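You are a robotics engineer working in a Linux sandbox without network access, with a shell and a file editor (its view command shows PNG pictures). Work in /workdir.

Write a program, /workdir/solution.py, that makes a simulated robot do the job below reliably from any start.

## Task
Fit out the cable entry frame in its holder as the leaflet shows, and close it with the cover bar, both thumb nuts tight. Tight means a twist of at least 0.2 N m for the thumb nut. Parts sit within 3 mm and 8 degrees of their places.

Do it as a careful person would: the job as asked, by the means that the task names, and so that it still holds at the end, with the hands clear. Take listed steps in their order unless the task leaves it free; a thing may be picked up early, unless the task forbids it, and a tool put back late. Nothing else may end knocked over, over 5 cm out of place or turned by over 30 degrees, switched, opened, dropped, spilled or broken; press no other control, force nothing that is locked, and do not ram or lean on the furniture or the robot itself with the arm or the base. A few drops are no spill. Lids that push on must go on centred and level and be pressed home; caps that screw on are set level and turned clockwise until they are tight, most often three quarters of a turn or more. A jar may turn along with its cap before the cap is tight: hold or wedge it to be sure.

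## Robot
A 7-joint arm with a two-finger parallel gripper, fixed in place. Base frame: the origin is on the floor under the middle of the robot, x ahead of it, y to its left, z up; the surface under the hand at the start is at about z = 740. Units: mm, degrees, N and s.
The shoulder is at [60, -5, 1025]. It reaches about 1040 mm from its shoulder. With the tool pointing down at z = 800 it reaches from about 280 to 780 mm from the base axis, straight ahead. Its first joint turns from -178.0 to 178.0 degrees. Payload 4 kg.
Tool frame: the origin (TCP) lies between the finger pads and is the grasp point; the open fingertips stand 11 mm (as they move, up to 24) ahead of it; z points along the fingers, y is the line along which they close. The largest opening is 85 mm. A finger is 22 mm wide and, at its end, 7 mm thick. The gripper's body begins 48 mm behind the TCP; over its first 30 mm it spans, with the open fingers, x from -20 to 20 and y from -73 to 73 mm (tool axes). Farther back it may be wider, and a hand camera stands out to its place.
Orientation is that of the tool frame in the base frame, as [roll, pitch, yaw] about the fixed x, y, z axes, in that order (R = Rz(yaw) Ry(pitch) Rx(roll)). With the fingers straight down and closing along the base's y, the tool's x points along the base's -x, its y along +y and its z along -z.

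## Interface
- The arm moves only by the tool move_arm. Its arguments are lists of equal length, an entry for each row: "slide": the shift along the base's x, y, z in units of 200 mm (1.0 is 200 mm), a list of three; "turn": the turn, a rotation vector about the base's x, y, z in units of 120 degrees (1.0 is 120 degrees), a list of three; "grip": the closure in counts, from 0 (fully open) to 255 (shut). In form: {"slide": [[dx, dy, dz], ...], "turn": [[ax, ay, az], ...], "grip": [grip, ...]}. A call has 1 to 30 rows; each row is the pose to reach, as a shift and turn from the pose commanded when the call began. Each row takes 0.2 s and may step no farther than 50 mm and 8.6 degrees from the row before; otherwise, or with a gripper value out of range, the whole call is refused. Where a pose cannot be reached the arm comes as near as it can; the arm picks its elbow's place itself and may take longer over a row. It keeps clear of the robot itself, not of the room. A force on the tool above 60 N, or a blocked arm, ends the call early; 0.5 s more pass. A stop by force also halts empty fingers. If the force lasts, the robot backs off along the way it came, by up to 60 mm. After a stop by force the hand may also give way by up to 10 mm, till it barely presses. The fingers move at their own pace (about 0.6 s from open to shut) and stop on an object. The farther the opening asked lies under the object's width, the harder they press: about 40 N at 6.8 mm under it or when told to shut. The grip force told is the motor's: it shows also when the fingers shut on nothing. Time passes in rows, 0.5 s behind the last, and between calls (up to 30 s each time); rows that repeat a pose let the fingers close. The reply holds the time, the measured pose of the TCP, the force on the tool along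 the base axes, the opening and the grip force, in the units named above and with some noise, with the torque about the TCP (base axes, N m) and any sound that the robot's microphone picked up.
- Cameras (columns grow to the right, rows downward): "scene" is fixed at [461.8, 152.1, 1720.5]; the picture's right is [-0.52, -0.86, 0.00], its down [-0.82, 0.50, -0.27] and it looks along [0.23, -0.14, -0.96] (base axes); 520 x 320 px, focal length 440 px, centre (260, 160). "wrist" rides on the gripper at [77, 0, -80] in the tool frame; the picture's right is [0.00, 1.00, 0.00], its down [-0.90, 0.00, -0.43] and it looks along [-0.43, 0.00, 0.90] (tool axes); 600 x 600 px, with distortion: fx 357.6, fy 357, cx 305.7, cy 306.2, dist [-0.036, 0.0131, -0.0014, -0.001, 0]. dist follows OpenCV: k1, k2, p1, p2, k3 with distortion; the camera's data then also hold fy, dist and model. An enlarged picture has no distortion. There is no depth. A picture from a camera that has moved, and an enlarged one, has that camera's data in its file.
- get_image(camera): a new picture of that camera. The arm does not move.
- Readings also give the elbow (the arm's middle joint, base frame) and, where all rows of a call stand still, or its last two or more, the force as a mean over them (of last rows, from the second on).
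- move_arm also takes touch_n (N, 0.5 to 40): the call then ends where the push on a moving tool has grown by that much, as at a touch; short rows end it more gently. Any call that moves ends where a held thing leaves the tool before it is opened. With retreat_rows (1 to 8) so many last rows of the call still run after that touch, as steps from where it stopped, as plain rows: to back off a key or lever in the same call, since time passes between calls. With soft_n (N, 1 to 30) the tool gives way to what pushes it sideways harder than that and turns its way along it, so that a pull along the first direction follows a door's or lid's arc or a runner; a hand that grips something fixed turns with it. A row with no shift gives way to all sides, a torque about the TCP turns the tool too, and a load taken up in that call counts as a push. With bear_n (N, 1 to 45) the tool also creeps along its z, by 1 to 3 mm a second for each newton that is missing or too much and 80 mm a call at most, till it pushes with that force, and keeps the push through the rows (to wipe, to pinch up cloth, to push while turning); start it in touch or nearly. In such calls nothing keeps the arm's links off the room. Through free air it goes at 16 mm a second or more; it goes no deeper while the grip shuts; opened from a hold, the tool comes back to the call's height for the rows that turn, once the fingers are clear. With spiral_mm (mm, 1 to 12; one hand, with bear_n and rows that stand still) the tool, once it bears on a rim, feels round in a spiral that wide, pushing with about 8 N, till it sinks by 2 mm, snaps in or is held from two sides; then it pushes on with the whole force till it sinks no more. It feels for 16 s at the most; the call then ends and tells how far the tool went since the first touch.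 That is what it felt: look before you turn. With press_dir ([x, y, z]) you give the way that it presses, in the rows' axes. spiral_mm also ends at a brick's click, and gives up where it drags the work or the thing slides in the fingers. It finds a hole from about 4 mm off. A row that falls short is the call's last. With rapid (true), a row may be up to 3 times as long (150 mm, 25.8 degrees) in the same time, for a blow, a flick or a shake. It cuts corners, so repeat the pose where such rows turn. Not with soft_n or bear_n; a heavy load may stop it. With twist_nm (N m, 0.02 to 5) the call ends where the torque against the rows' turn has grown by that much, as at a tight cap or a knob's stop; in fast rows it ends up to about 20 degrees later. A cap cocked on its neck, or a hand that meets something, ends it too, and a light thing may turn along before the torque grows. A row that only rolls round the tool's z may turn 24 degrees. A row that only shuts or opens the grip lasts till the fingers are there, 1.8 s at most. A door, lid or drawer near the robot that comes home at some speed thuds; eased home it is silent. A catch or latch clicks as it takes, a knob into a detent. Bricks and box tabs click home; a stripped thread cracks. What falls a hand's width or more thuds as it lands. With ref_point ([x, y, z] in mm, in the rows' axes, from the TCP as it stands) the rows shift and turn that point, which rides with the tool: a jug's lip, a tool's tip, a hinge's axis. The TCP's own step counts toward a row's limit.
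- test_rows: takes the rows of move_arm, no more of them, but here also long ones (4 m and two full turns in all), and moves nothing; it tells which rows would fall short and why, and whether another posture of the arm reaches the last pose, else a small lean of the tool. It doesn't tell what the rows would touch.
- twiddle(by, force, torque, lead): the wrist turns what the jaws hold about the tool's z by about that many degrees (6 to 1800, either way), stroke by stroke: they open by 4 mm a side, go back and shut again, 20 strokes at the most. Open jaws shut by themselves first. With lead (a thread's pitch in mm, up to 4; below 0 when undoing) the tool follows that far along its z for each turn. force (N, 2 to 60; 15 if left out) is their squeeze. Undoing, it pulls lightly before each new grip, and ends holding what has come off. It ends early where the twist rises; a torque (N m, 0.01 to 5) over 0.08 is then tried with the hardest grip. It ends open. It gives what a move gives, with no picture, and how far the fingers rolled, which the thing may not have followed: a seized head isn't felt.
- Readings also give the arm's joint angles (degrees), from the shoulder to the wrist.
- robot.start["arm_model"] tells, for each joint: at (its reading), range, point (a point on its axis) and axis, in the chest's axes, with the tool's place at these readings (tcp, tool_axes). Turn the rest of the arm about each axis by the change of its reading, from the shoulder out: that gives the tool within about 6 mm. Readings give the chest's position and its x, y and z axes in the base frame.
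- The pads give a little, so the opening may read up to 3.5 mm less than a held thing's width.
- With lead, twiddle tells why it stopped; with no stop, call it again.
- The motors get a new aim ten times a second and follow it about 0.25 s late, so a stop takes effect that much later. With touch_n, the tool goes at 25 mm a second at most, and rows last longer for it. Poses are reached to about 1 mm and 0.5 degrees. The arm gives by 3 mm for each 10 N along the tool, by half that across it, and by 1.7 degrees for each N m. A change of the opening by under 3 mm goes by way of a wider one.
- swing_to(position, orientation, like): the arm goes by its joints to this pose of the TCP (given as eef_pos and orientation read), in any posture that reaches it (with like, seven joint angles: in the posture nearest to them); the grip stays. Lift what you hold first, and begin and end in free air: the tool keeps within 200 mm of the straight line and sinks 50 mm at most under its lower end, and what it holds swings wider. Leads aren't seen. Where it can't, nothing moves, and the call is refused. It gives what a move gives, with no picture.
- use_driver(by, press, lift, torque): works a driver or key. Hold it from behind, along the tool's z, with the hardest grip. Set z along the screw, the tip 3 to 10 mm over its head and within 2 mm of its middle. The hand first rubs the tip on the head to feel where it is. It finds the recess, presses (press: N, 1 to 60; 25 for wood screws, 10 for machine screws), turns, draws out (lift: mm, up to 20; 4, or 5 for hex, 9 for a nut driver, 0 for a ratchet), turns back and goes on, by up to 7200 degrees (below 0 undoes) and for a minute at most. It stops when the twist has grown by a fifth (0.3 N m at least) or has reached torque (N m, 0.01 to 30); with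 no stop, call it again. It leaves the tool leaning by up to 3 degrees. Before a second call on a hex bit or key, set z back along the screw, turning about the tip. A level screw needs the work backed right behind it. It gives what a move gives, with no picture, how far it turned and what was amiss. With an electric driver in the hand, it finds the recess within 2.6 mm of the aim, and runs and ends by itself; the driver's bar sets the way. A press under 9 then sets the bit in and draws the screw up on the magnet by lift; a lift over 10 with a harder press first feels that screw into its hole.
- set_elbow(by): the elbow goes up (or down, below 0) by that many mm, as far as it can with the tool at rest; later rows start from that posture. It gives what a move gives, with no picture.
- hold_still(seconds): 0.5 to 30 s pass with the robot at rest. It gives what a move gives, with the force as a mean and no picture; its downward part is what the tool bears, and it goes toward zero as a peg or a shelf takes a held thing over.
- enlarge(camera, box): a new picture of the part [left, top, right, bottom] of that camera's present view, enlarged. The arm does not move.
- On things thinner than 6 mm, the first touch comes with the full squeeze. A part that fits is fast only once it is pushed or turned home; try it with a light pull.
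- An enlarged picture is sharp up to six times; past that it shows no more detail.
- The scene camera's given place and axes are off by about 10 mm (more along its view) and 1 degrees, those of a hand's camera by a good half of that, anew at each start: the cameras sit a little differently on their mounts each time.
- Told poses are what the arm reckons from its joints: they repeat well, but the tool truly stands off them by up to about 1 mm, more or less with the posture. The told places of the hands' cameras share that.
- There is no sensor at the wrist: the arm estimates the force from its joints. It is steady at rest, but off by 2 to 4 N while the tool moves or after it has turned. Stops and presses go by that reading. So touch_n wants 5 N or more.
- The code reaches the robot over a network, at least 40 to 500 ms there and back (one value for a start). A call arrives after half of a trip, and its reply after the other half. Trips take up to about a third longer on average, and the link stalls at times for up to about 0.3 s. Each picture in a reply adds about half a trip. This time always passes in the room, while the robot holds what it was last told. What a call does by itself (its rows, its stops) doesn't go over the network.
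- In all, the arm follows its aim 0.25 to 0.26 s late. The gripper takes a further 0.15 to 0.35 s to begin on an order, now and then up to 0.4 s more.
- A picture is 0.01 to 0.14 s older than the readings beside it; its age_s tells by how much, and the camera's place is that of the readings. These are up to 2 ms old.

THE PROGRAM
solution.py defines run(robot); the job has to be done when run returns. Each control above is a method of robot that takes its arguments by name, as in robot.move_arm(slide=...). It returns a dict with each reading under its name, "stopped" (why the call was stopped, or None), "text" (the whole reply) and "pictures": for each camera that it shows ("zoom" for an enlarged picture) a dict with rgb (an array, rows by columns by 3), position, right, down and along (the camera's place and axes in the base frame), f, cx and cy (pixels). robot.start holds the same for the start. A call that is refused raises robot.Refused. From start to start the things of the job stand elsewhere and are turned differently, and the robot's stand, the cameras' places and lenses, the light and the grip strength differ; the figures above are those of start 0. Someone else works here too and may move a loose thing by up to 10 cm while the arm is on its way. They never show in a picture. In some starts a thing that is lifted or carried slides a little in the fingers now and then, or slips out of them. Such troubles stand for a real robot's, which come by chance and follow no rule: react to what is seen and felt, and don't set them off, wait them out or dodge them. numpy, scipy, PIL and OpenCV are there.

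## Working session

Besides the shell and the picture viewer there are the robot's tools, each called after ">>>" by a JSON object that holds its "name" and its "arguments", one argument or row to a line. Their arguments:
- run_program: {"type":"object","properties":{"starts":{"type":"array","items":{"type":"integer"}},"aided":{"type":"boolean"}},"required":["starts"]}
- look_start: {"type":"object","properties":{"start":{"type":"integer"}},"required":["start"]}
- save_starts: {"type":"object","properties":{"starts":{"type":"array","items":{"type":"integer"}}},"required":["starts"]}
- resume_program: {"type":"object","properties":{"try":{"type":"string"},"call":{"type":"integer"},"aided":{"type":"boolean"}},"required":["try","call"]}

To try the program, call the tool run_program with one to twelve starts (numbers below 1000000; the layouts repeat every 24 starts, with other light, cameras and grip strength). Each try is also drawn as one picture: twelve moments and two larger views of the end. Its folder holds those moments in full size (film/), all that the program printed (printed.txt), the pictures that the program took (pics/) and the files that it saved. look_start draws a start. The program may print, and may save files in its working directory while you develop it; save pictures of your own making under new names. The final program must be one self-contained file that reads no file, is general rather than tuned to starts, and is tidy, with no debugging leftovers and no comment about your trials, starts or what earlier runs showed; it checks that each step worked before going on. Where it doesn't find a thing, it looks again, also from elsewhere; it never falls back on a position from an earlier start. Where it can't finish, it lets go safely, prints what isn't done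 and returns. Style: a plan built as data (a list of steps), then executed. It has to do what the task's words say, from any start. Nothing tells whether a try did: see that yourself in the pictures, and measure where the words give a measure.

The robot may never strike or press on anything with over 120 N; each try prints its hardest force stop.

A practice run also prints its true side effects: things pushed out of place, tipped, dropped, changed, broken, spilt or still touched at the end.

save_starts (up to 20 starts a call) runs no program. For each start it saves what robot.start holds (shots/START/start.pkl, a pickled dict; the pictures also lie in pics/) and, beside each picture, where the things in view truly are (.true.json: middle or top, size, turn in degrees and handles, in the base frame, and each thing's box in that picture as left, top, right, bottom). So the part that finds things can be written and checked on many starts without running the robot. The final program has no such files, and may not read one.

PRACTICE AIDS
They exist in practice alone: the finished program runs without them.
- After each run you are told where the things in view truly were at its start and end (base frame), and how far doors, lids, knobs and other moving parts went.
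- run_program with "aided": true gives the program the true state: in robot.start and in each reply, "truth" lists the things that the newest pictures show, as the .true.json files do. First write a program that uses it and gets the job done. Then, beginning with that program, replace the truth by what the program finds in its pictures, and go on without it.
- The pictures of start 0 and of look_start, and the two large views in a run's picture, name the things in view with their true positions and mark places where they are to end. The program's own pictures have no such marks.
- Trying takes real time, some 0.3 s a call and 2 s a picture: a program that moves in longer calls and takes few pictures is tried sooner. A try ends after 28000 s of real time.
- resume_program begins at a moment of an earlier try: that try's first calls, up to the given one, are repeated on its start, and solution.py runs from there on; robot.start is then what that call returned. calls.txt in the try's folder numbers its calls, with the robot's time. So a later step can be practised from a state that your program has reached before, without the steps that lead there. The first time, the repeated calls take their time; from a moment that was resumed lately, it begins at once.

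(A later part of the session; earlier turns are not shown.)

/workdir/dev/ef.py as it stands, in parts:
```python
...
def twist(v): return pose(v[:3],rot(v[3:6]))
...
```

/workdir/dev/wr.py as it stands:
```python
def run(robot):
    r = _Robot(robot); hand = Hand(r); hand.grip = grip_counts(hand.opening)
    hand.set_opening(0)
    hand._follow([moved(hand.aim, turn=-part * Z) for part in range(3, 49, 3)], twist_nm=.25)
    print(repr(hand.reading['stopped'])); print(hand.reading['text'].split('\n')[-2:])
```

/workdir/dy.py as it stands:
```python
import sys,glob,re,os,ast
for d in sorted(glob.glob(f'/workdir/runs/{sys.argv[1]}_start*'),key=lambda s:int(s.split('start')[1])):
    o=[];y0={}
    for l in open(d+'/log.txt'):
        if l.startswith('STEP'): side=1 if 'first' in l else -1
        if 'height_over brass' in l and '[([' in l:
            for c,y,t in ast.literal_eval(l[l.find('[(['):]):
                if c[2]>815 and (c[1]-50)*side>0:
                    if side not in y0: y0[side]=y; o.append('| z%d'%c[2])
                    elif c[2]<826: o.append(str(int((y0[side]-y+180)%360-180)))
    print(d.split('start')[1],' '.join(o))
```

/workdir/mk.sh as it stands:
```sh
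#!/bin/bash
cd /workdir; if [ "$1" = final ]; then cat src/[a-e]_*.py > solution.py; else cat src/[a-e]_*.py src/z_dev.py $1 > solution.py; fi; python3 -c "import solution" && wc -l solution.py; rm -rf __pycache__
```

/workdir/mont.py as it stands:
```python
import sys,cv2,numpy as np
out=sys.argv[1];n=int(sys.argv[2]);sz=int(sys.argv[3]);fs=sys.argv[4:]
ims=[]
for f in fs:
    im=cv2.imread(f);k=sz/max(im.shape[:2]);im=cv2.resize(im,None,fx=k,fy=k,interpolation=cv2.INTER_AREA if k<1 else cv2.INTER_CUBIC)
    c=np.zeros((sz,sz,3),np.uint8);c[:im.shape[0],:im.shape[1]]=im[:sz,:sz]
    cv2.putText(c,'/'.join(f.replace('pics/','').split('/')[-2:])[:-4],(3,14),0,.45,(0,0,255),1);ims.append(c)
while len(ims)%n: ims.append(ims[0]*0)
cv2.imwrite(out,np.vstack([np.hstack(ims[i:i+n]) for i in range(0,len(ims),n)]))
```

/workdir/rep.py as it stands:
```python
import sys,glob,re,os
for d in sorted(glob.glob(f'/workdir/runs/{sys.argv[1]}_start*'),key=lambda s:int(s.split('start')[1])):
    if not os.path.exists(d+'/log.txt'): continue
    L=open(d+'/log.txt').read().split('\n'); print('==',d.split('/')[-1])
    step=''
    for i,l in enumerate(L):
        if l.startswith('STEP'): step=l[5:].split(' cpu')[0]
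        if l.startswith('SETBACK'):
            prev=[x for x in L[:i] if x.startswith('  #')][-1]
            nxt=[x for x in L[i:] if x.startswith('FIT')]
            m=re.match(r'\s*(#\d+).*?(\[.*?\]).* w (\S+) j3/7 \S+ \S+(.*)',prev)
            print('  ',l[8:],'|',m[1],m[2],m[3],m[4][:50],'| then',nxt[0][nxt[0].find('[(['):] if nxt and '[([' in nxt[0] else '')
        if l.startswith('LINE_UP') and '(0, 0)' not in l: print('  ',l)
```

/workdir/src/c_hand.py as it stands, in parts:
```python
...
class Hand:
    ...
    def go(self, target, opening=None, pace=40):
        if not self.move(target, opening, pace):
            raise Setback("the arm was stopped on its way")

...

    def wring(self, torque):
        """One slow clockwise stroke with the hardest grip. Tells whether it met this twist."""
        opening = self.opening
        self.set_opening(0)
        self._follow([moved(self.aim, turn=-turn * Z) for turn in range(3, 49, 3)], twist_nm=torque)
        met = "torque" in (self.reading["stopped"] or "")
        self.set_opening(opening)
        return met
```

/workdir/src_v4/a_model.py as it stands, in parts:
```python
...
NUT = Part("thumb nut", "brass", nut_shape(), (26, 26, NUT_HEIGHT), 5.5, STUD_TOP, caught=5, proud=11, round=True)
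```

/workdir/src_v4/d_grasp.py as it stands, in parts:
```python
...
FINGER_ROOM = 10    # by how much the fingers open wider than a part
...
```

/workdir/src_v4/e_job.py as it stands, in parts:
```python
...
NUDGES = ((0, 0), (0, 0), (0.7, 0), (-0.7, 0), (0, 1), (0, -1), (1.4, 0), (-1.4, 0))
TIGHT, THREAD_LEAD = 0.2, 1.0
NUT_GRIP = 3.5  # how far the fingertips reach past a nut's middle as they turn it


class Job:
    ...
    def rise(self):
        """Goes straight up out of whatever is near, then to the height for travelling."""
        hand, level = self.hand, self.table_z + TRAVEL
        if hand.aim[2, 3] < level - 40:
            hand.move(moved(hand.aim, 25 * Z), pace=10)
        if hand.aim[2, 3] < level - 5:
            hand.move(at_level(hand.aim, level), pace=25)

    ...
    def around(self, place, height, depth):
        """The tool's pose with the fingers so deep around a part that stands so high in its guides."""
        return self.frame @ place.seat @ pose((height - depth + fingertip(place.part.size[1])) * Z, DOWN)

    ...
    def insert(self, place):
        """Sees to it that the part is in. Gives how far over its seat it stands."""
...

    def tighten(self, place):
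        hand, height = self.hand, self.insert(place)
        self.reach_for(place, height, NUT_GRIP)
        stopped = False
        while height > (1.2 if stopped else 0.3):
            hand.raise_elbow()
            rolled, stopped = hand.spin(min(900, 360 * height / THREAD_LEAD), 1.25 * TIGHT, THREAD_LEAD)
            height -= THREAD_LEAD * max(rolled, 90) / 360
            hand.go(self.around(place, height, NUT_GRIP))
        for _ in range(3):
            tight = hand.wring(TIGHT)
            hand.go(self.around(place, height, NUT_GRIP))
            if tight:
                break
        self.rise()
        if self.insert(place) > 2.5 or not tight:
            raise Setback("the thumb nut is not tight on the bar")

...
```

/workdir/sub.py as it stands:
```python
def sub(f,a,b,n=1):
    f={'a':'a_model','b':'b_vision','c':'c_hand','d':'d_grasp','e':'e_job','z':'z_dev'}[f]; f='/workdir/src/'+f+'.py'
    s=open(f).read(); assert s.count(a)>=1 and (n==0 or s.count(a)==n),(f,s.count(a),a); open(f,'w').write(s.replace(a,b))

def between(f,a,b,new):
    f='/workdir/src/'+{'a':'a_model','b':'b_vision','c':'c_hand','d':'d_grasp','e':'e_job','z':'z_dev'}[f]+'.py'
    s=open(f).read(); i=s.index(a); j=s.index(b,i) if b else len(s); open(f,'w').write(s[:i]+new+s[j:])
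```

>>> {"name": "resume_program", "arguments": {
  "try": "029_start1026",
  "call": 230,
  "aided": true
}}

```text
start 1026: the program ran to its end; ended at 810 s after 4 calls; force stops 0; side effects: entry nut is still touched; picture: runs/034_start1026/film.png
truly, at the start (base frame, mm): large grey grommet middle [512.0, 184.0, 761.0], turned -121.0 degrees; large blue grommet middle [592.0, -88.0, 761.0], turned -79.0 degrees; small green grommet middle [637.0, 306.0, 750.0], turned -72.0 degrees; small red grommet middle [628.0, -176.0, 750.0], turned -114.0 degrees; cover bar middle [738.0, 304.0, 761.0], turned -54.0 degrees; thumb nut middle [715.0, -179.0, 755.0], turned -99.0 degrees; thumb nut middle [707.0, -234.0, 755.0], turned -99.0 degrees; entry frame middle [690.0, 50.0, 790.0], turned -90.0 degrees; nut board middle [711.0, -207.0, 748.0], turned -99.0 degrees
truly, at the end (base frame, mm): large grey grommet middle [690.0, 90.0, 785.0], turned -90.0 degrees; large blue grommet middle [690.0, 20.0, 785.0], turned -90.0 degrees; small green grommet middle [690.0, 54.0, 774.0], turned -90.0 degrees; small red grommet middle [690.0, 54.0, 795.0], turned -90.0 degrees; cover bar middle [690.0, 50.0, 811.0], turned -90.0 degrees; thumb nut middle [690.0, 116.0, 824.0], turned -120.0 degrees; thumb nut middle [690.0, -16.0, 824.0], turned -117.0 degrees; entry frame middle [690.0, 50.0, 790.0], turned -90.0 degrees; nut board middle [711.0, -207.0, 748.0], turned -99.0 degrees; leaflet middle [1004.0, -36.0, 873.0], turned -104.0 degrees; bar rest middle [738.0, 304.0, 748.0], turned -54.0 degrees
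'stopped in row 6: the torque grew by the amount asked; the commanded pose is now the measured one'
['chest axes: [[1.0, 0.0, 0.0], [0.0, 1.0, 0.0], [0.0, 0.0, 1.0]]', 'stopped in row 6: the torque grew by the amount asked; the commanded pose is now the measured one']
```

```bash
cd /workdir && python3 - <<'E'
from sub import *
sub('c', '''    def wring(self, torque):
        """One slow clockwise stroke with the hardest grip. Tells whether it met this twist."""
        opening = self.opening
''', '''    def wring(self, torque, opening):
        """Makes one slow clockwise stroke with the hardest grip, then opens. Tells whether it met this twist."""
''')
sub('e', '''        for _ in range(3):
            tight = hand.wring(TIGHT)
            hand.go(self.around(place, height, NUT_GRIP))
            if tight:
                break
        self.rise()
        if self.insert(place) > 2.5 or not tight:
''', '''        met = 0
        for margin in TWIST_MARGINS:
            met += hand.wring(margin * TIGHT, NUT.size[1] + FINGER_ROOM)
            hand.go(self.around(place, height, NUT_GRIP))
            if met == 2:
                break
        self.rise()
        if self.insert(place) > 2.5 or met < 2:
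''')
sub('e', '''TIGHT, THREAD_LEAD = 0.2, 1.0
''', '''TIGHT, THREAD_LEAD = 0.2, 1.0
TWIST_MARGINS = [2] * 8 + [1.5] * 3 + [1.25] * 5  # stroke by stroke; weak fingers slip at the higher ones
''')
sub('e', '''    def tighten(self, place):
''', '''    def tighten(self, place):
        """Spins the nut down to the bar, then turns it until two strokes have met more than the twist asked."""
''')
E
./mk.sh; grep -n "def tighten" -A24 src/e_job.py; grep -H WRING runs/02[3-6]_*/log.txt | awk '{print $4,$1}' | sort -n | uniq | sed 's/runs.//; s/.log.*//' | paste -sd' '
```

```text
1485 solution.py
362:    def tighten(self, place):
363-        """Spins the nut down to the bar, then turns it until two strokes have met more than the twist asked."""
364-        hand, height = self.hand, self.insert(place)
365-        self.reach_for(place, height, NUT_GRIP)
366-        stopped = False
367-        while height > (1.2 if stopped else 0.3):
368-            hand.raise_elbow()
369-            rolled, stopped = hand.spin(min(900, 360 * height / THREAD_LEAD), 1.25 * TIGHT, THREAD_LEAD)
370-            height -= THREAD_LEAD * max(rolled, 90) / 360
371-            hand.go(self.around(place, height, NUT_GRIP))
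372-        met = 0
373-        for margin in TWIST_MARGINS:
374-            met += hand.wring(margin * TIGHT, NUT.size[1] + FINGER_ROOM)
375-            hand.go(self.around(place, height, NUT_GRIP))
376-            if met == 2:
377-                break
378-        self.rise()
379-        if self.insert(place) > 2.5 or met < 2:
380-            raise Setback("the thumb nut is not tight on the bar")
381-
382-    def carry_out(self, step):
383-        """Tries the step until it has worked. Tells whether it has."""
384-        troubles = (Setback, self.hand.robot.Refused, ArithmeticError, np.linalg.LinAlgError)
385-        for _ in range(step.attempts):
386-            try:
21 026_start70 22 024_start55 23 026_start68 24 026_start68 25 025_start60 26 024_start54 26 025_start59 26 025_start73 26 026_start69 29 025_start61 29 025_start65 30 023_start51 30 025_start61 32 024_start53 32 025_start62 32 025_start63 33 023_start50 33 025_start62 34 025_start64 35 023_start23 35 024_start57 35 026_start67 36 023_start48 36 024_start57 36 025_start91 37 025_start66 38 026_start52 38 026_start83 40 024_start49 41 024_start56 42 023_start46 44 024_start58
```

>>> {"name": "run_program", "arguments": {
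  "starts": [70,55,1026,1028,60,62,46,58],
  "aided": true
}}

```text
start 70: the program ran to its end; ended at 916 s after 269 calls; force stops 0; side effects: none; picture: runs/035_start70/film.png
truly, at the start (base frame, mm): large grey grommet middle [567.0, 117.0, 761.0], turned -116.0 degrees; large blue grommet middle [652.0, -129.0, 761.0], turned -62.0 degrees; small green grommet middle [704.0, 230.0, 750.0], turned -115.0 degrees; small red grommet middle [589.0, -96.0, 750.0], turned -100.0 degrees; cover bar middle [809.0, 247.0, 761.0], turned -117.0 degrees; thumb nut middle [758.0, -105.0, 755.0], turned -110.0 degrees; thumb nut middle [739.0, -158.0, 755.0], turned -110.0 degrees
truly, at the end (base frame, mm): large grey grommet middle [690.0, 88.0, 785.0], turned -90.0 degrees; large blue grommet middle [690.0, 18.0, 785.0], turned -90.0 degrees; small green grommet middle [690.0, 53.0, 774.0], turned -90.0 degrees; small red grommet middle [690.0, 53.0, 795.0], turned -90.0 degrees; cover bar middle [690.0, 49.0, 811.0], turned -90.0 degrees; thumb nut middle [690.0, -16.0, 824.0], turned -136.0 degrees; thumb nut middle [690.0, 116.0, 824.0], turned -131.0 degrees; entry frame middle [690.0, 50.0, 790.0], turned -90.0 degrees; nut board middle [748.0, -131.0, 748.0], turned -110.0 degrees
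fit the cover bar: the cover bar needs another grasp
The frame is fitted out and closed, and both thumb nuts are tight.

start 55: the program ran to its end; ended at 1007 s after 292 calls; force stops 0; side effects: none; picture: runs/035_start55/film.png
truly, at the start (base frame, mm): large grey grommet middle [535.0, 134.0, 761.0], turned -127.0 degrees; large blue grommet middle [541.0, -90.0, 761.0], turned -101.0 degrees; small green grommet middle [627.0, 343.0, 750.0], turned -97.0 degrees; small red grommet middle [617.0, -145.0, 750.0], turned -121.0 degrees; cover bar middle [730.0, 243.0, 761.0], turned -101.0 degrees; thumb nut middle [753.0, -100.0, 755.0], turned -79.0 degrees; thumb nut middle [763.0, -155.0, 755.0], turned -79.0 degrees; nut board middle [758.0, -127.0, 748.0], turned -79.0 degrees; entry frame middle [690.0, 50.0, 790.0], turned -90.0 degrees
truly, at the end (base frame, mm): large grey grommet middle [690.0, 88.0, 785.0], turned -90.0 degrees; large blue grommet middle [690.0, 18.0, 785.0], turned -90.0 degrees; small green grommet middle [690.0, 54.0, 774.0], turned -90.0 degrees; small red grommet middle [690.0, 53.0, 795.0], turned -90.0 degrees; cover bar middle [690.0, 49.0, 811.0], turned -90.0 degrees; thumb nut middle [690.0, 116.0, 824.0], turned -106.0 degrees; thumb nut middle [690.0, -16.0, 824.0], turned -106.0 degrees; entry frame middle [690.0, 50.0, 790.0], turned -90.0 degrees; bar rest middle [730.0, 243.0, 748.0], turned -101.0 degrees
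The frame is fitted out and closed, and both thumb nuts are tight.

start 1026: the program ran to its end; ended at 1122 s after 345 calls; force stops 0; side effects: none; picture: runs/035_start1026/film.png
truly, at the start (base frame, mm): large grey grommet middle [512.0, 184.0, 761.0], turned -121.0 degrees; large blue grommet middle [592.0, -88.0, 761.0], turned -79.0 degrees; small green grommet middle [637.0, 306.0, 750.0], turned -72.0 degrees; small red grommet middle [628.0, -176.0, 750.0], turned -114.0 degrees; cover bar middle [738.0, 304.0, 761.0], turned -54.0 degrees; thumb nut middle [715.0, -179.0, 755.0], turned -99.0 degrees; thumb nut middle [707.0, -234.0, 755.0], turned -99.0 degrees; entry frame middle [690.0, 50.0, 790.0], turned -90.0 degrees; nut board middle [711.0, -207.0, 748.0], turned -99.0 degrees
truly, at the end (base frame, mm): large grey grommet middle [690.0, 88.0, 785.0], turned -90.0 degrees; large blue grommet middle [690.0, 18.0, 785.0], turned -90.0 degrees; small green grommet middle [690.0, 54.0, 774.0], turned -90.0 degrees; small red grommet middle [690.0, 54.0, 795.0], turned -90.0 degrees; cover bar middle [690.0, 49.0, 811.0], turned -90.0 degrees; thumb nut middle [690.0, 116.0, 824.0], turned -126.0 degrees; thumb nut middle [690.0, -16.0, 824.0], turned -123.0 degrees; entry frame middle [690.0, 50.0, 790.0], turned -90.0 degrees
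fit the blue grommet: the large blue grommet needs another grasp
fit the blue grommet: the large blue grommet has turned in the fingers
The frame is fitted out and closed, and both thumb nuts are tight.

start 1028: the program ran to its end; ended at 989 s after 269 calls; force stops 0; side effects: none; picture: runs/035_start1028/film.png
truly, at the start (base frame, mm): large grey grommet middle [636.0, 230.0, 761.0], turned -92.0 degrees; large blue grommet middle [546.0, 4.0, 761.0], turned -124.0 degrees; small green grommet middle [588.0, 213.0, 750.0], turned -120.0 degrees; small red grommet middle [609.0, -227.0, 750.0], turned -62.0 degrees; cover bar middle [720.0, 236.0, 761.0], turned -85.0 degrees; thumb nut middle [754.0, -121.0, 755.0], turned -109.0 degrees; thumb nut middle [736.0, -174.0, 755.0], turned -109.0 degrees; nut board middle [745.0, -148.0, 748.0], turned -109.0 degrees; entry frame middle [690.0, 50.0, 790.0], turned -90.0 degrees
truly, at the end (base frame, mm): large grey grommet middle [690.0, 89.0, 785.0], turned -90.0 degrees; large blue grommet middle [690.0, 19.0, 785.0], turned -90.0 degrees; small green grommet middle [690.0, 54.0, 774.0], turned -90.0 degrees; small red grommet middle [690.0, 54.0, 795.0], turned -90.0 degrees; cover bar middle [690.0, 50.0, 811.0], turned -90.0 degrees; thumb nut middle [690.0, 116.0, 824.0], turned -131.0 degrees; thumb nut middle [690.0, -16.0, 824.0], turned -132.0 degrees; entry frame middle [690.0, 50.0, 790.0], turned -90.0 degrees; bar rest middle [720.0, 236.0, 748.0], turned -85.0 degrees
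The frame is fitted out and closed, and both thumb nuts are tight.

start 60: the program ran to its end; ended at 906 s after 268 calls; force stops 0; side effects: none; picture: runs/035_start60/film.png
truly, at the start (base frame, mm): large grey grommet middle [615.0, 172.0, 761.0], turned -83.0 degrees; large blue grommet middle [573.0, -70.0, 761.0], turned -86.0 degrees; small green grommet middle [594.0, 242.0, 750.0], turned -82.0 degrees; small red grommet middle [639.0, -104.0, 750.0], turned -101.0 degrees; cover bar middle [823.0, 150.0, 761.0], turned -91.0 degrees; thumb nut middle [699.0, -133.0, 755.0], turned -85.0 degrees; thumb nut middle [705.0, -189.0, 755.0], turned -85.0 degrees; nut board middle [702.0, -161.0, 748.0], turned -85.0 degrees; entry frame middle [690.0, 50.0, 790.0], turned -90.0 degrees
truly, at the end (base frame, mm): large grey grommet middle [690.0, 89.0, 785.0], turned -90.0 degrees; large blue grommet middle [690.0, 19.0, 785.0], turned -90.0 degrees; small green grommet middle [690.0, 54.0, 774.0], turned -90.0 degrees; small red grommet middle [690.0, 54.0, 795.0], turned -90.0 degrees; cover bar middle [690.0, 50.0, 811.0], turned -90.0 degrees; thumb nut middle [690.0, 116.0, 824.0], turned -109.0 degrees; thumb nut middle [690.0, -16.0, 824.0], turned -106.0 degrees; entry frame middle [690.0, 50.0, 790.0], turned -90.0 degrees; nut board middle [702.0, -161.0, 748.0], turned -85.0 degrees
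The frame is fitted out and closed, and both thumb nuts are tight.

start 62: the program ran to its end; ended at 912 s after 242 calls; force stops 0; side effects: none; picture: runs/035_start62/film.png
truly, at the start (base frame, mm): large grey grommet middle [602.0, 80.0, 761.0], turned -94.0 degrees; large blue grommet middle [570.0, -119.0, 761.0], turned -114.0 degrees; small green grommet middle [687.0, 282.0, 750.0], turned -86.0 degrees; small red grommet middle [669.0, -231.0, 750.0], turned -122.0 degrees; cover bar middle [773.0, 250.0, 761.0], turned -76.0 degrees; thumb nut middle [787.0, -42.0, 755.0], turned -95.0 degrees; thumb nut middle [782.0, -98.0, 755.0], turned -95.0 degrees; entry frame middle [690.0, 50.0, 790.0], turned -90.0 degrees
truly, at the end (base frame, mm): large grey grommet middle [690.0, 89.0, 785.0], turned -90.0 degrees; large blue grommet middle [691.0, 19.0, 785.0], turned -90.0 degrees; small red grommet middle [690.0, 54.0, 795.0], turned -90.0 degrees; cover bar middle [690.0, 49.0, 811.0], turned -90.0 degrees; thumb nut middle [690.0, -16.0, 824.0], turned -146.0 degrees; thumb nut middle [690.0, 116.0, 824.0], turned -137.0 degrees; entry frame middle [690.0, 50.0, 790.0], turned -90.0 degrees; nut board middle [785.0, -70.0, 748.0], turned -95.0 degrees
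The frame is fitted out and closed, and both thumb nuts are tight.

start 46: the program ran to its end; ended at 932 s after 259 calls; force stops 0; side effects: none; picture: runs/035_start46/film.png
truly, at the start (base frame, mm): large grey grommet middle [567.0, 117.0, 761.0], turned -116.0 degrees; large blue grommet middle [652.0, -129.0, 761.0], turned -62.0 degrees; small green grommet middle [704.0, 230.0, 750.0], turned -115.0 degrees; small red grommet middle [589.0, -96.0, 750.0], turned -100.0 degrees; cover bar middle [809.0, 247.0, 761.0], turned -117.0 degrees; thumb nut middle [758.0, -105.0, 755.0], turned -110.0 degrees; thumb nut middle [739.0, -158.0, 755.0], turned -110.0 degrees; entry frame middle [690.0, 50.0, 790.0], turned -90.0 degrees
truly, at the end (base frame, mm): large grey grommet middle [690.0, 88.0, 785.0], turned -90.0 degrees; large blue grommet middle [690.0, 18.0, 785.0], turned -90.0 degrees; small green grommet middle [690.0, 54.0, 774.0], turned -90.0 degrees; small red grommet middle [690.0, 54.0, 795.0], turned -90.0 degrees; cover bar middle [690.0, 50.0, 811.0], turned -90.0 degrees; thumb nut middle [690.0, 116.0, 824.0], turned -136.0 degrees; thumb nut middle [690.0, -16.0, 824.0], turned -140.0 degrees; entry frame middle [690.0, 50.0, 790.0], turned -90.0 degrees; nut board middle [748.0, -131.0, 748.0], turned -110.0 degrees
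fit the cover bar: the cover bar has turned in the fingers
The frame is fitted out and closed, and both thumb nuts are tight.

start 58: the program ran to its end; ended at 1005 s after 270 calls; force stops 0; side effects: none; picture: runs/035_start58/film.png
truly, at the start (base frame, mm): large grey grommet middle [611.0, 95.0, 761.0], turned -76.0 degrees; large blue grommet middle [509.0, -47.0, 761.0], turned -74.0 degrees; small green grommet middle [535.0, 226.0, 750.0], turned -78.0 degrees; small red grommet middle [671.0, -138.0, 750.0], turned -122.0 degrees; cover bar middle [697.0, 243.0, 761.0], turned -91.0 degrees; thumb nut middle [754.0, -155.0, 755.0], turned -60.0 degrees; thumb nut middle [783.0, -203.0, 755.0], turned -60.0 degrees; nut board middle [769.0, -179.0, 748.0], turned -60.0 degrees; entry frame middle [690.0, 50.0, 790.0], turned -90.0 degrees
truly, at the end (base frame, mm): large grey grommet middle [690.0, 89.0, 785.0], turned -90.0 degrees; large blue grommet middle [690.0, 19.0, 785.0], turned -90.0 degrees; small green grommet middle [690.0, 54.0, 774.0], turned -90.0 degrees; small red grommet middle [690.0, 54.0, 795.0], turned -90.0 degrees; cover bar middle [690.0, 50.0, 811.0], turned -90.0 degrees; thumb nut middle [690.0, 116.0, 824.0], turned -83.0 degrees; thumb nut middle [690.0, -16.0, 824.0], turned 2.0 degrees; entry frame middle [690.0, 50.0, 790.0], turned -90.0 degrees; bar rest middle [697.0, 243.0, 748.0], turned -91.0 degrees
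fit the red grommet: the small red grommet is not in the fingers
fit the blue grommet: the large blue grommet is not in the fingers
The frame is fitted out and closed, and both thumb nuts are tight.
```

```bash
cd /workdir; python3 dy.py 035; for d in runs/035_*; do echo -n "${d#runs/} "; grep "^WRING\|STEP tight" $d/log.txt | awk '{if($1=="STEP")printf " | "; else {printf "%d",$2; g=$4}} END{print " grip",g}'; done; grep -h "heard" runs/035_*/log.txt | grep -o "heard: [a-z]*" | sort | uniq -c; python3 rep.py 035 | cut -c1-220
```

```text
46 | z830 28 | z830 31
55 | z830 26 | z830 27
58 | z830 29 | z830 28
60 | z830 25 | z830 28
62 | z830 28 | z830 23
70 | z830 22 | z830 27
1026 | z830 27 | z830 23
1028 | z830 24 | z830 24
035_start1026  | 000000000011 | 00100001 grip 21
035_start1028  | 000101 | 0000101 grip 22
035_start46  | 11 | 11 grip 42
035_start55  | 000000101 | 000000101 grip 22
035_start58  | 11 | 11 grip 45
035_start60  | 00101 | 0001001 grip 24
035_start62  | 101 | 11 grip 32
035_start70  | 11 | 01001 grip 22
      1 heard: thud
== 035_start46
   the cover bar has turned in the fingers | #126 [689.3, 47.3, 890.1] 20.8  | then [([500.0, 49.0, 745.0], -82.0, 0)]
== 035_start55
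== 035_start58
   the small red grommet is not in the fingers | #76 [690.0, 48.5, 889.7] 0.0  stopped in row 11: the held thing left the tool;  | then [([664.0, -100.0, 750.0], -105.0, 0)]
   the large blue grommet is not in the fingers | #119 [628.5, -2.3, 889.6] 0.0  heard: thud stopped in row 8: the held thing left | then [([555.0, -32.0, 761.0], -78.0, 0)]
== 035_start60
== 035_start62
== 035_start70
   the cover bar needs another grasp | #125 [800.3, 242.8, 889.7] 20.8  | then [([502.0, 80.0, 745.0], -79.0, 0)]
== 035_start1026
   the large blue grommet needs another grasp | #101 [591.9, -87.0, 889.5] 20.1  | then [([530.0, 20.0, 761.0], -87.0, 0)]
   the large blue grommet has turned in the fingers | #124 [690.1, 19.5, 890.0] 20.1  | then [([540.0, 150.0, 761.0], -102.0, 0)]
== 035_start1028
```

```bash
cd /workdir && ./mk.sh final && diff solution_v4_final.py solution.py; awk 'length>118' solution.py; python3 -m pyflakes solution.py 2>&1 | head; grep -n -i "truth\|open(\|pickle\|imwrite\|trial\|debug" solution.py; cp -r src src_v5
```

```text
1388 solution.py
820,831c820,826
<     def wring(self, torque):
<         """Turns clockwise with the hardest grip, in short tugs, until two of them have met this twist."""
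<         opening, met = self.opening, 0
<         for turn in (64, *[8] * 12):
<             self.set_opening(0)
<             self._follow([moved(self.aim, turn=-part * Z) for part in range(8, turn + 1, 8)])
<             loaded = self.reading["torque"][2]
<             self.set_opening(opening)  # the arm stays at rest, so the reading's offset stays the same
<             met += loaded - self.reading["torque"][2] >= torque
<             if met == 2:
<                 return True
<         return False
---
>     def wring(self, torque, opening):
>         """Makes one slow clockwise stroke with the hardest grip, then opens. Tells whether it met this twist."""
>         self.set_opening(0)
>         self._follow([moved(self.aim, turn=-turn * Z) for turn in range(3, 49, 3)], twist_nm=torque)
>         met = "torque" in (self.reading["stopped"] or "")
>         self.set_opening(opening)
>         return met
957a953
> TWIST_MARGINS = [2] * 8 + [1.5] * 3 + [1.25] * 5  # stroke by stroke; weak fingers slip at the higher ones
1308a1305
>         """Spins the nut down to the bar, then turns it until two strokes have met more than the twist asked."""
1317,1318c1314,1316
<         for _ in range(3):
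<             tight = hand.wring(TIGHT)
---
>         met = 0
>         for margin in TWIST_MARGINS:
>             met += hand.wring(margin * TIGHT, NUT.size[1] + FINGER_ROOM)
1320c1318
<             if tight:
---
>             if met == 2:
1323c1321
<         if self.insert(place) > 2.5 or not tight:
---
>         if self.insert(place) > 2.5 or met < 2:
python3.13: No module named pyflakes
```

>>> {"name": "run_program", "arguments": {
  "starts": [2400,2402,2404,2406,2408,2410,2412,2414,2416,2418,2420,2422],
  "aided": false
}}

```text
start 2400: the program ran to its end; ended at 883 s after 275 calls; force stops 0; side effects: none; picture: runs/036_start2400/film.png
truly, at the start (base frame, mm): large grey grommet middle [526.0, 192.0, 761.0], turned -128.0 degrees; large blue grommet middle [507.0, -55.0, 761.0], turned -56.0 degrees; small green grommet middle [671.0, 231.0, 750.0], turned -65.0 degrees; small red grommet middle [590.0, -186.0, 750.0], turned -72.0 degrees; cover bar middle [761.0, 258.0, 761.0], turned -61.0 degrees; thumb nut middle [754.0, -101.0, 755.0], turned -106.0 degrees; thumb nut middle [739.0, -155.0, 755.0], turned -106.0 degrees; entry frame middle [690.0, 50.0, 790.0], turned -90.0 degrees; nut board middle [746.0, -128.0, 748.0], turned -106.0 degrees
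truly, at the end (base frame, mm): large grey grommet middle [690.0, 88.0, 785.0], turned -90.0 degrees; large blue grommet middle [690.0, 19.0, 785.0], turned -90.0 degrees; small green grommet middle [690.0, 54.0, 774.0], turned -90.0 degrees; small red grommet middle [690.0, 54.0, 795.0], turned -90.0 degrees; cover bar middle [690.0, 50.0, 811.0], turned -90.0 degrees; thumb nut middle [690.0, 116.0, 824.0], turned -139.0 degrees; thumb nut middle [690.0, -16.0, 824.0], turned -136.0 degrees; entry frame middle [690.0, 50.0, 790.0], turned -90.0 degrees; nut board middle [746.0, -128.0, 748.0], turned -106.0 degrees
fit the green grommet: the small green grommet is not where it was seen, or the hand can't get there
The frame is fitted out and closed, and both thumb nuts are tight.

start 2402: the program ran to its end; ended at 831 s after 240 calls; force stops 0; side effects: none; picture: runs/036_start2402/film.png
truly, at the start (base frame, mm): large grey grommet middle [527.0, 126.0, 761.0], turned -80.0 degrees; large blue grommet middle [641.0, -116.0, 761.0], turned -121.0 degrees; small green grommet middle [729.0, 187.0, 750.0], turned -123.0 degrees; small red grommet middle [507.0, -154.0, 750.0], turned -97.0 degrees; cover bar middle [726.0, 304.0, 761.0], turned -58.0 degrees; thumb nut middle [780.0, -150.0, 755.0], turned -120.0 degrees; thumb nut middle [752.0, -198.0, 755.0], turned -120.0 degrees
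truly, at the end (base frame, mm): large grey grommet middle [690.0, 89.0, 785.0], turned -90.0 degrees; large blue grommet middle [690.0, 19.0, 785.0], turned -90.0 degrees; small green grommet middle [690.0, 54.0, 774.0], turned -90.0 degrees; small red grommet middle [690.0, 54.0, 795.0], turned -90.0 degrees; cover bar middle [690.0, 50.0, 811.0], turned -90.0 degrees; thumb nut middle [690.0, -16.0, 824.0], turned 170.0 degrees; thumb nut middle [690.0, 116.0, 824.0], turned -141.0 degrees; entry frame middle [690.0, 50.0, 790.0], turned -90.0 degrees
The frame is fitted out and closed, and both thumb nuts are tight.

start 2404: the program ran to its end; ended at 835 s after 236 calls; force stops 0; side effects: none; picture: runs/036_start2404/film.png
truly, at the start (base frame, mm): large grey grommet middle [644.0, 222.0, 761.0], turned -126.0 degrees; large blue grommet middle [657.0, -139.0, 761.0], turned -104.0 degrees; small green grommet middle [604.0, 308.0, 750.0], turned -58.0 degrees; small red grommet middle [611.0, -130.0, 750.0], turned -63.0 degrees; cover bar middle [769.0, 279.0, 761.0], turned -102.0 degrees; thumb nut middle [761.0, -160.0, 755.0], turned -121.0 degrees; thumb nut middle [733.0, -208.0, 755.0], turned -121.0 degrees; bar rest middle [769.0, 279.0, 748.0], turned -102.0 degrees; entry frame middle [690.0, 50.0, 790.0], turned -90.0 degrees
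truly, at the end (base frame, mm): large grey grommet middle [690.0, 89.0, 785.0], turned -90.0 degrees; large blue grommet middle [690.0, 19.0, 785.0], turned -90.0 degrees; small green grommet middle [690.0, 54.0, 774.0], turned -90.0 degrees; small red grommet middle [690.0, 54.0, 795.0], turned -90.0 degrees; cover bar middle [690.0, 51.0, 811.0], turned -90.0 degrees; thumb nut middle [690.0, -16.0, 824.0], turned -142.0 degrees; thumb nut middle [690.0, 116.0, 824.0], turned -152.0 degrees; entry frame middle [690.0, 50.0, 790.0], turned -90.0 degrees
The frame is fitted out and closed, and both thumb nuts are tight.

start 2406: the program ran to its end; ended at 887 s after 253 calls; force stops 0; side effects: none; picture: runs/036_start2406/film.png
truly, at the start (base frame, mm): large grey grommet middle [600.0, 184.0, 761.0], turned -98.0 degrees; large blue grommet middle [599.0, -111.0, 761.0], turned -108.0 degrees; small green grommet middle [601.0, 336.0, 750.0], turned -116.0 degrees; small red grommet middle [551.0, -124.0, 750.0], turned -73.0 degrees; cover bar middle [803.0, 180.0, 761.0], turned -121.0 degrees; thumb nut middle [733.0, -157.0, 755.0], turned -80.0 degrees; thumb nut middle [743.0, -213.0, 755.0], turned -80.0 degrees; nut board middle [738.0, -185.0, 748.0], turned -80.0 degrees
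truly, at the end (base frame, mm): large grey grommet middle [690.0, 89.0, 785.0], turned -90.0 degrees; large blue grommet middle [690.0, 19.0, 785.0], turned -90.0 degrees; small green grommet middle [690.0, 54.0, 774.0], turned -90.0 degrees; small red grommet middle [690.0, 54.0, 795.0], turned -90.0 degrees; cover bar middle [690.0, 50.0, 811.0], turned -90.0 degrees; thumb nut middle [690.0, 116.0, 824.0], turned -107.0 degrees; thumb nut middle [690.0, -16.0, 824.0], turned -105.0 degrees; entry frame middle [690.0, 50.0, 790.0], turned -90.0 degrees
The frame is fitted out and closed, and both thumb nuts are tight.

start 2408: the program ran to its end; ended at 921 s after 290 calls; force stops 0; side effects: none; picture: runs/036_start2408/film.png
truly, at the start (base frame, mm): large grey grommet middle [574.0, 120.0, 761.0], turned -85.0 degrees; large blue grommet middle [766.0, -30.0, 761.0], turned -114.0 degrees; small green grommet middle [563.0, 284.0, 750.0], turned -124.0 degrees; small red grommet middle [519.0, -75.0, 750.0], turned -106.0 degrees; cover bar middle [750.0, 290.0, 761.0], turned -95.0 degrees; thumb nut middle [709.0, -155.0, 755.0], turned -58.0 degrees; thumb nut middle [738.0, -202.0, 755.0], turned -58.0 degrees; entry frame middle [690.0, 50.0, 790.0], turned -90.0 degrees
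truly, at the end (base frame, mm): large grey grommet middle [690.0, 89.0, 785.0], turned -90.0 degrees; large blue grommet middle [690.0, 19.0, 785.0], turned -90.0 degrees; small green grommet middle [690.0, 54.0, 774.0], turned -90.0 degrees; small red grommet middle [690.0, 54.0, 795.0], turned -90.0 degrees; cover bar middle [690.0, 50.0, 811.0], turned -90.0 degrees; thumb nut middle [690.0, 116.0, 824.0], turned -80.0 degrees; thumb nut middle [690.0, -16.0, 824.0], turned -83.0 degrees; entry frame middle [690.0, 50.0, 790.0], turned -90.0 degrees
fit the green grommet: the small green grommet is not in the fingers
The frame is fitted out and closed, and both thumb nuts are tight.

start 2410: the program ran to its end; ended at 823 s after 240 calls; force stops 0; side effects: none; picture: runs/036_start2410/film.png
truly, at the start (base frame, mm): large grey grommet middle [611.0, 95.0, 761.0], turned -76.0 degrees; large blue grommet middle [509.0, -47.0, 761.0], turned -74.0 degrees; small green grommet middle [535.0, 226.0, 750.0], turned -78.0 degrees; small red grommet middle [671.0, -138.0, 750.0], turned -122.0 degrees; cover bar middle [697.0, 243.0, 761.0], turned -91.0 degrees; thumb nut middle [754.0, -155.0, 755.0], turned -60.0 degrees; thumb nut middle [783.0, -204.0, 755.0], turned -60.0 degrees; entry frame middle [690.0, 50.0, 790.0], turned -90.0 degrees; nut board middle [769.0, -179.0, 748.0], turned -60.0 degrees
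truly, at the end (base frame, mm): large grey grommet middle [690.0, 89.0, 785.0], turned -90.0 degrees; large blue grommet middle [690.0, 19.0, 785.0], turned -90.0 degrees; small green grommet middle [690.0, 54.0, 774.0], turned -90.0 degrees; small red grommet middle [690.0, 54.0, 795.0], turned -90.0 degrees; cover bar middle [690.0, 50.0, 811.0], turned -90.0 degrees; thumb nut middle [690.0, 116.0, 824.0], turned -82.0 degrees; thumb nut middle [690.0, -16.0, 824.0], turned -122.0 degrees; entry frame middle [690.0, 50.0, 790.0], turned -90.0 degrees; bar rest middle [697.0, 243.0, 748.0], turned -91.0 degrees
The frame is fitted out and closed, and both thumb nuts are tight.

start 2412: the program ran to its end; ended at 4668 s after 515 calls; force stops 0; side effects: none; picture: runs/036_start2412/film.png
truly, at the start (base frame, mm): large grey grommet middle [615.0, 172.0, 761.0], turned -83.0 degrees; large blue grommet middle [573.0, -70.0, 761.0], turned -86.0 degrees; small green grommet middle [594.0, 242.0, 750.0], turned -82.0 degrees; small red grommet middle [639.0, -104.0, 750.0], turned -101.0 degrees; cover bar middle [823.0, 150.0, 761.0], turned -91.0 degrees; thumb nut middle [699.0, -133.0, 755.0], turned -85.0 degrees; thumb nut middle [704.0, -189.0, 755.0], turned -85.0 degrees; nut board middle [702.0, -161.0, 748.0], turned -85.0 degrees; entry frame middle [690.0, 50.0, 790.0], turned -90.0 degrees
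truly, at the end (base frame, mm): large grey grommet middle [689.0, 88.0, 785.0], turned -90.0 degrees; large blue grommet middle [690.0, 19.0, 785.0], turned -90.0 degrees; small green grommet middle [690.0, 54.0, 774.0], turned 90.0 degrees; small red grommet middle [690.0, 54.0, 795.0], turned 90.0 degrees; cover bar middle [690.0, 49.0, 811.0], turned -90.0 degrees; thumb nut middle [690.0, 116.0, 824.0], turned -116.0 degrees; thumb nut middle [690.0, -16.0, 824.0], turned -114.0 degrees; entry frame middle [690.0, 50.0, 790.0], turned -90.0 degrees; nut board middle [702.0, -161.0, 748.0], turned -85.0 degrees
fit the grey grommet: the large grey grommet is not in its seat
fit the grey grommet: the large grey grommet is not where it was seen, or the hand can't get there
fit the grey grommet: the large grey grommet is not where it was seen, or the hand can't get there
fit the grey grommet: the large grey grommet is not in its seat
fit the grey grommet: the large grey grommet is not where it was seen, or the hand can't get there
fit the grey grommet: the large grey grommet is not where it was seen, or the hand can't get there
fit the grey grommet: the large grey grommet is not where it was seen, or the hand can't get there
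fit the red grommet: the small red grommet is not in the fingers
fit the cover bar: the cover bar needs another grasp
The frame is fitted out and closed, and both thumb nuts are tight.

start 2414: the program ran to its end; ended at 994 s after 301 calls; force stops 0; side effects: none; picture: runs/036_start2414/film.png
truly, at the start (base frame, mm): large grey grommet middle [602.0, 80.0, 761.0], turned -94.0 degrees; large blue grommet middle [570.0, -119.0, 761.0], turned -114.0 degrees; small green grommet middle [687.0, 282.0, 750.0], turned -86.0 degrees; small red grommet middle [669.0, -231.0, 750.0], turned -122.0 degrees; cover bar middle [773.0, 250.0, 761.0], turned -76.0 degrees; thumb nut middle [787.0, -42.0, 755.0], turned -95.0 degrees; thumb nut middle [782.0, -98.0, 755.0], turned -95.0 degrees
truly, at the end (base frame, mm): large grey grommet middle [690.0, 88.0, 785.0], turned -90.0 degrees; large blue grommet middle [690.0, 18.0, 785.0], turned -90.0 degrees; small green grommet middle [690.0, 54.0, 774.0], turned -90.0 degrees; cover bar middle [690.0, 49.0, 811.0], turned -90.0 degrees; thumb nut middle [690.0, 116.0, 824.0], turned -151.0 degrees; thumb nut middle [690.0, -16.0, 824.0], turned -136.0 degrees; entry frame middle [690.0, 50.0, 790.0], turned -90.0 degrees; nut board middle [785.0, -70.0, 748.0], turned -95.0 degrees
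fit the red grommet: the small red grommet is not in the fingers
The frame is fitted out and closed, and both thumb nuts are tight.

start 2416: the program ran to its end; ended at 916 s after 269 calls; force stops 0; side effects: none; picture: runs/036_start2416/film.png
truly, at the start (base frame, mm): large grey grommet middle [708.0, 201.0, 761.0], turned -94.0 degrees; large blue grommet middle [598.0, 6.0, 761.0], turned -69.0 degrees; small green grommet middle [644.0, 337.0, 750.0], turned -67.0 degrees; small red grommet middle [609.0, -189.0, 750.0], turned -130.0 degrees; cover bar middle [832.0, 207.0, 761.0], turned -127.0 degrees; thumb nut middle [733.0, -119.0, 755.0], turned -119.0 degrees; thumb nut middle [706.0, -169.0, 755.0], turned -119.0 degrees
truly, at the end (base frame, mm): large grey grommet middle [690.0, 89.0, 785.0], turned -90.0 degrees; large blue grommet middle [690.0, 20.0, 785.0], turned -89.0 degrees; small green grommet middle [690.0, 54.0, 774.0], turned -90.0 degrees; small red grommet middle [690.0, 54.0, 795.0], turned -90.0 degrees; cover bar middle [690.0, 50.0, 811.0], turned -90.0 degrees; thumb nut middle [690.0, -16.0, 824.0], turned -137.0 degrees; thumb nut middle [690.0, 116.0, 824.0], turned -148.0 degrees; entry frame middle [690.0, 50.0, 790.0], turned -90.0 degrees; nut board middle [720.0, -144.0, 748.0], turned -119.0 degrees
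fit the cover bar: the cover bar has turned in the fingers
The frame is fitted out and closed, and both thumb nuts are tight.

start 2418: the program ran to its end; ended at 992 s after 289 calls; force stops 0; side effects: none; picture: runs/036_start2418/film.png
truly, at the start (base frame, mm): large grey grommet middle [512.0, 184.0, 761.0], turned -121.0 degrees; large blue grommet middle [592.0, -88.0, 761.0], turned -79.0 degrees; small green grommet middle [637.0, 305.0, 750.0], turned -72.0 degrees; small red grommet middle [628.0, -176.0, 750.0], turned -114.0 degrees; cover bar middle [738.0, 304.0, 761.0], turned -54.0 degrees; thumb nut middle [715.0, -179.0, 755.0], turned -99.0 degrees; thumb nut middle [707.0, -234.0, 755.0], turned -99.0 degrees; entry frame middle [690.0, 50.0, 790.0], turned -90.0 degrees; nut board middle [711.0, -207.0, 748.0], turned -99.0 degrees
truly, at the end (base frame, mm): large grey grommet middle [690.0, 89.0, 785.0], turned -90.0 degrees; large blue grommet middle [690.0, 19.0, 785.0], turned -90.0 degrees; small green grommet middle [690.0, 54.0, 774.0], turned -90.0 degrees; small red grommet middle [690.0, 55.0, 795.0], turned -90.0 degrees; cover bar middle [689.0, 50.0, 811.0], turned -90.0 degrees; thumb nut middle [690.0, -16.0, 824.0], turned -128.0 degrees; thumb nut middle [690.0, 116.0, 824.0], turned -129.0 degrees; entry frame middle [690.0, 50.0, 790.0], turned -90.0 degrees
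fit the cover bar: the cover bar is not in the fingers
fit the cover bar: the cover bar needs another grasp
The frame is fitted out and closed, and both thumb nuts are tight.

start 2420: the program ran to its end; ended at 998 s after 264 calls; force stops 0; side effects: none; picture: runs/036_start2420/film.png
truly, at the start (base frame, mm): large grey grommet middle [636.0, 230.0, 761.0], turned -92.0 degrees; large blue grommet middle [546.0, 4.0, 761.0], turned -124.0 degrees; small green grommet middle [588.0, 213.0, 750.0], turned -120.0 degrees; small red grommet middle [609.0, -227.0, 750.0], turned -62.0 degrees; cover bar middle [720.0, 236.0, 761.0], turned -85.0 degrees; thumb nut middle [754.0, -121.0, 755.0], turned -109.0 degrees; thumb nut middle [736.0, -174.0, 755.0], turned -109.0 degrees; entry frame middle [690.0, 50.0, 790.0], turned -90.0 degrees; bar rest middle [720.0, 236.0, 748.0], turned -85.0 degrees
truly, at the end (base frame, mm): large grey grommet middle [690.0, 89.0, 785.0], turned -90.0 degrees; large blue grommet middle [690.0, 19.0, 785.0], turned -90.0 degrees; small green grommet middle [690.0, 53.0, 774.0], turned -90.0 degrees; cover bar middle [690.0, 49.0, 811.0], turned -90.0 degrees; thumb nut middle [690.0, 116.0, 824.0], turned -130.0 degrees; thumb nut middle [690.0, -16.0, 824.0], turned -133.0 degrees; entry frame middle [690.0, 50.0, 790.0], turned -90.0 degrees; bar rest middle [720.0, 236.0, 748.0], turned -85.0 degrees
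The frame is fitted out and closed, and both thumb nuts are tight.

start 2422: the program ran to its end; ended at 818 s after 241 calls; force stops 0; side effects: none; picture: runs/036_start2422/film.png
truly, at the start (base frame, mm): large grey grommet middle [567.0, 117.0, 761.0], turned -116.0 degrees; large blue grommet middle [652.0, -129.0, 761.0], turned -62.0 degrees; small green grommet middle [704.0, 230.0, 750.0], turned -115.0 degrees; small red grommet middle [589.0, -96.0, 750.0], turned -100.0 degrees; cover bar middle [809.0, 247.0, 761.0], turned -117.0 degrees; thumb nut middle [758.0, -105.0, 755.0], turned -110.0 degrees; thumb nut middle [739.0, -158.0, 755.0], turned -110.0 degrees; entry frame middle [690.0, 50.0, 790.0], turned -90.0 degrees
truly, at the end (base frame, mm): large grey grommet middle [690.0, 89.0, 785.0], turned -89.0 degrees; large blue grommet middle [690.0, 19.0, 785.0], turned -90.0 degrees; small red grommet middle [690.0, 54.0, 795.0], turned -90.0 degrees; cover bar middle [689.0, 50.0, 811.0], turned -90.0 degrees; thumb nut middle [690.0, -16.0, 824.0], turned -121.0 degrees; thumb nut middle [690.0, 116.0, 824.0], turned -127.0 degrees; entry frame middle [690.0, 50.0, 790.0], turned -90.0 degrees; nut board middle [748.0, -131.0, 748.0], turned -110.0 degrees
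The frame is fitted out and closed, and both thumb nuts are tight.
```

```bash
cd /workdir; cat > pp.py <<'E'
import glob,subprocess,sys
def pics(d):
    calls=[l.split() for l in open(d+'/calls.txt') if 'enlarge' in l]
    fs=sorted(glob.glob(d+'/pics/*zoom.png'),key=lambda f:int(f.split('/')[-1].split('_')[0]))
    return [(int(c[0]),float(c[1]),f) for c,f in zip(calls,fs)]
if __name__=='__main__':
    a=[p for p in pics('runs/'+sys.argv[1]) if int(sys.argv[2])<=p[0]<=int(sys.argv[3])]
    print(' '.join('#%d@%d=%s'%(p[0],p[1],p[2].split('/')[-1][:3]) for p in a))
    subprocess.run(['python3','mont.py','/tmp/m1.png',sys.argv[4],sys.argv[5]]+[p[2] for p in a])
E
python3 pp.py 036_start2412 1 62 6 260
```

```text
#2@6=003 #3@8=004 #5@11=007 #7@14=009 #9@17=012 #12@22=015 #14@28=018 #15@28=019 #18@37=023 #24@51=031 #26@54=034 #28@59=037 #29@60=038 #37@75=048 #40@88=053 #42@94=056 #43@94=057 #44@124=058 #45@128=060 #46@158=061 #47@188=063 #49@220=067 #50@221=068 #51@251=069 #52@281=071 #53@311=073 #54@341=075 #56@347=078 #57@347=079 #58@377=080 #59@408=082 #60@438=084 #61@468=086
```

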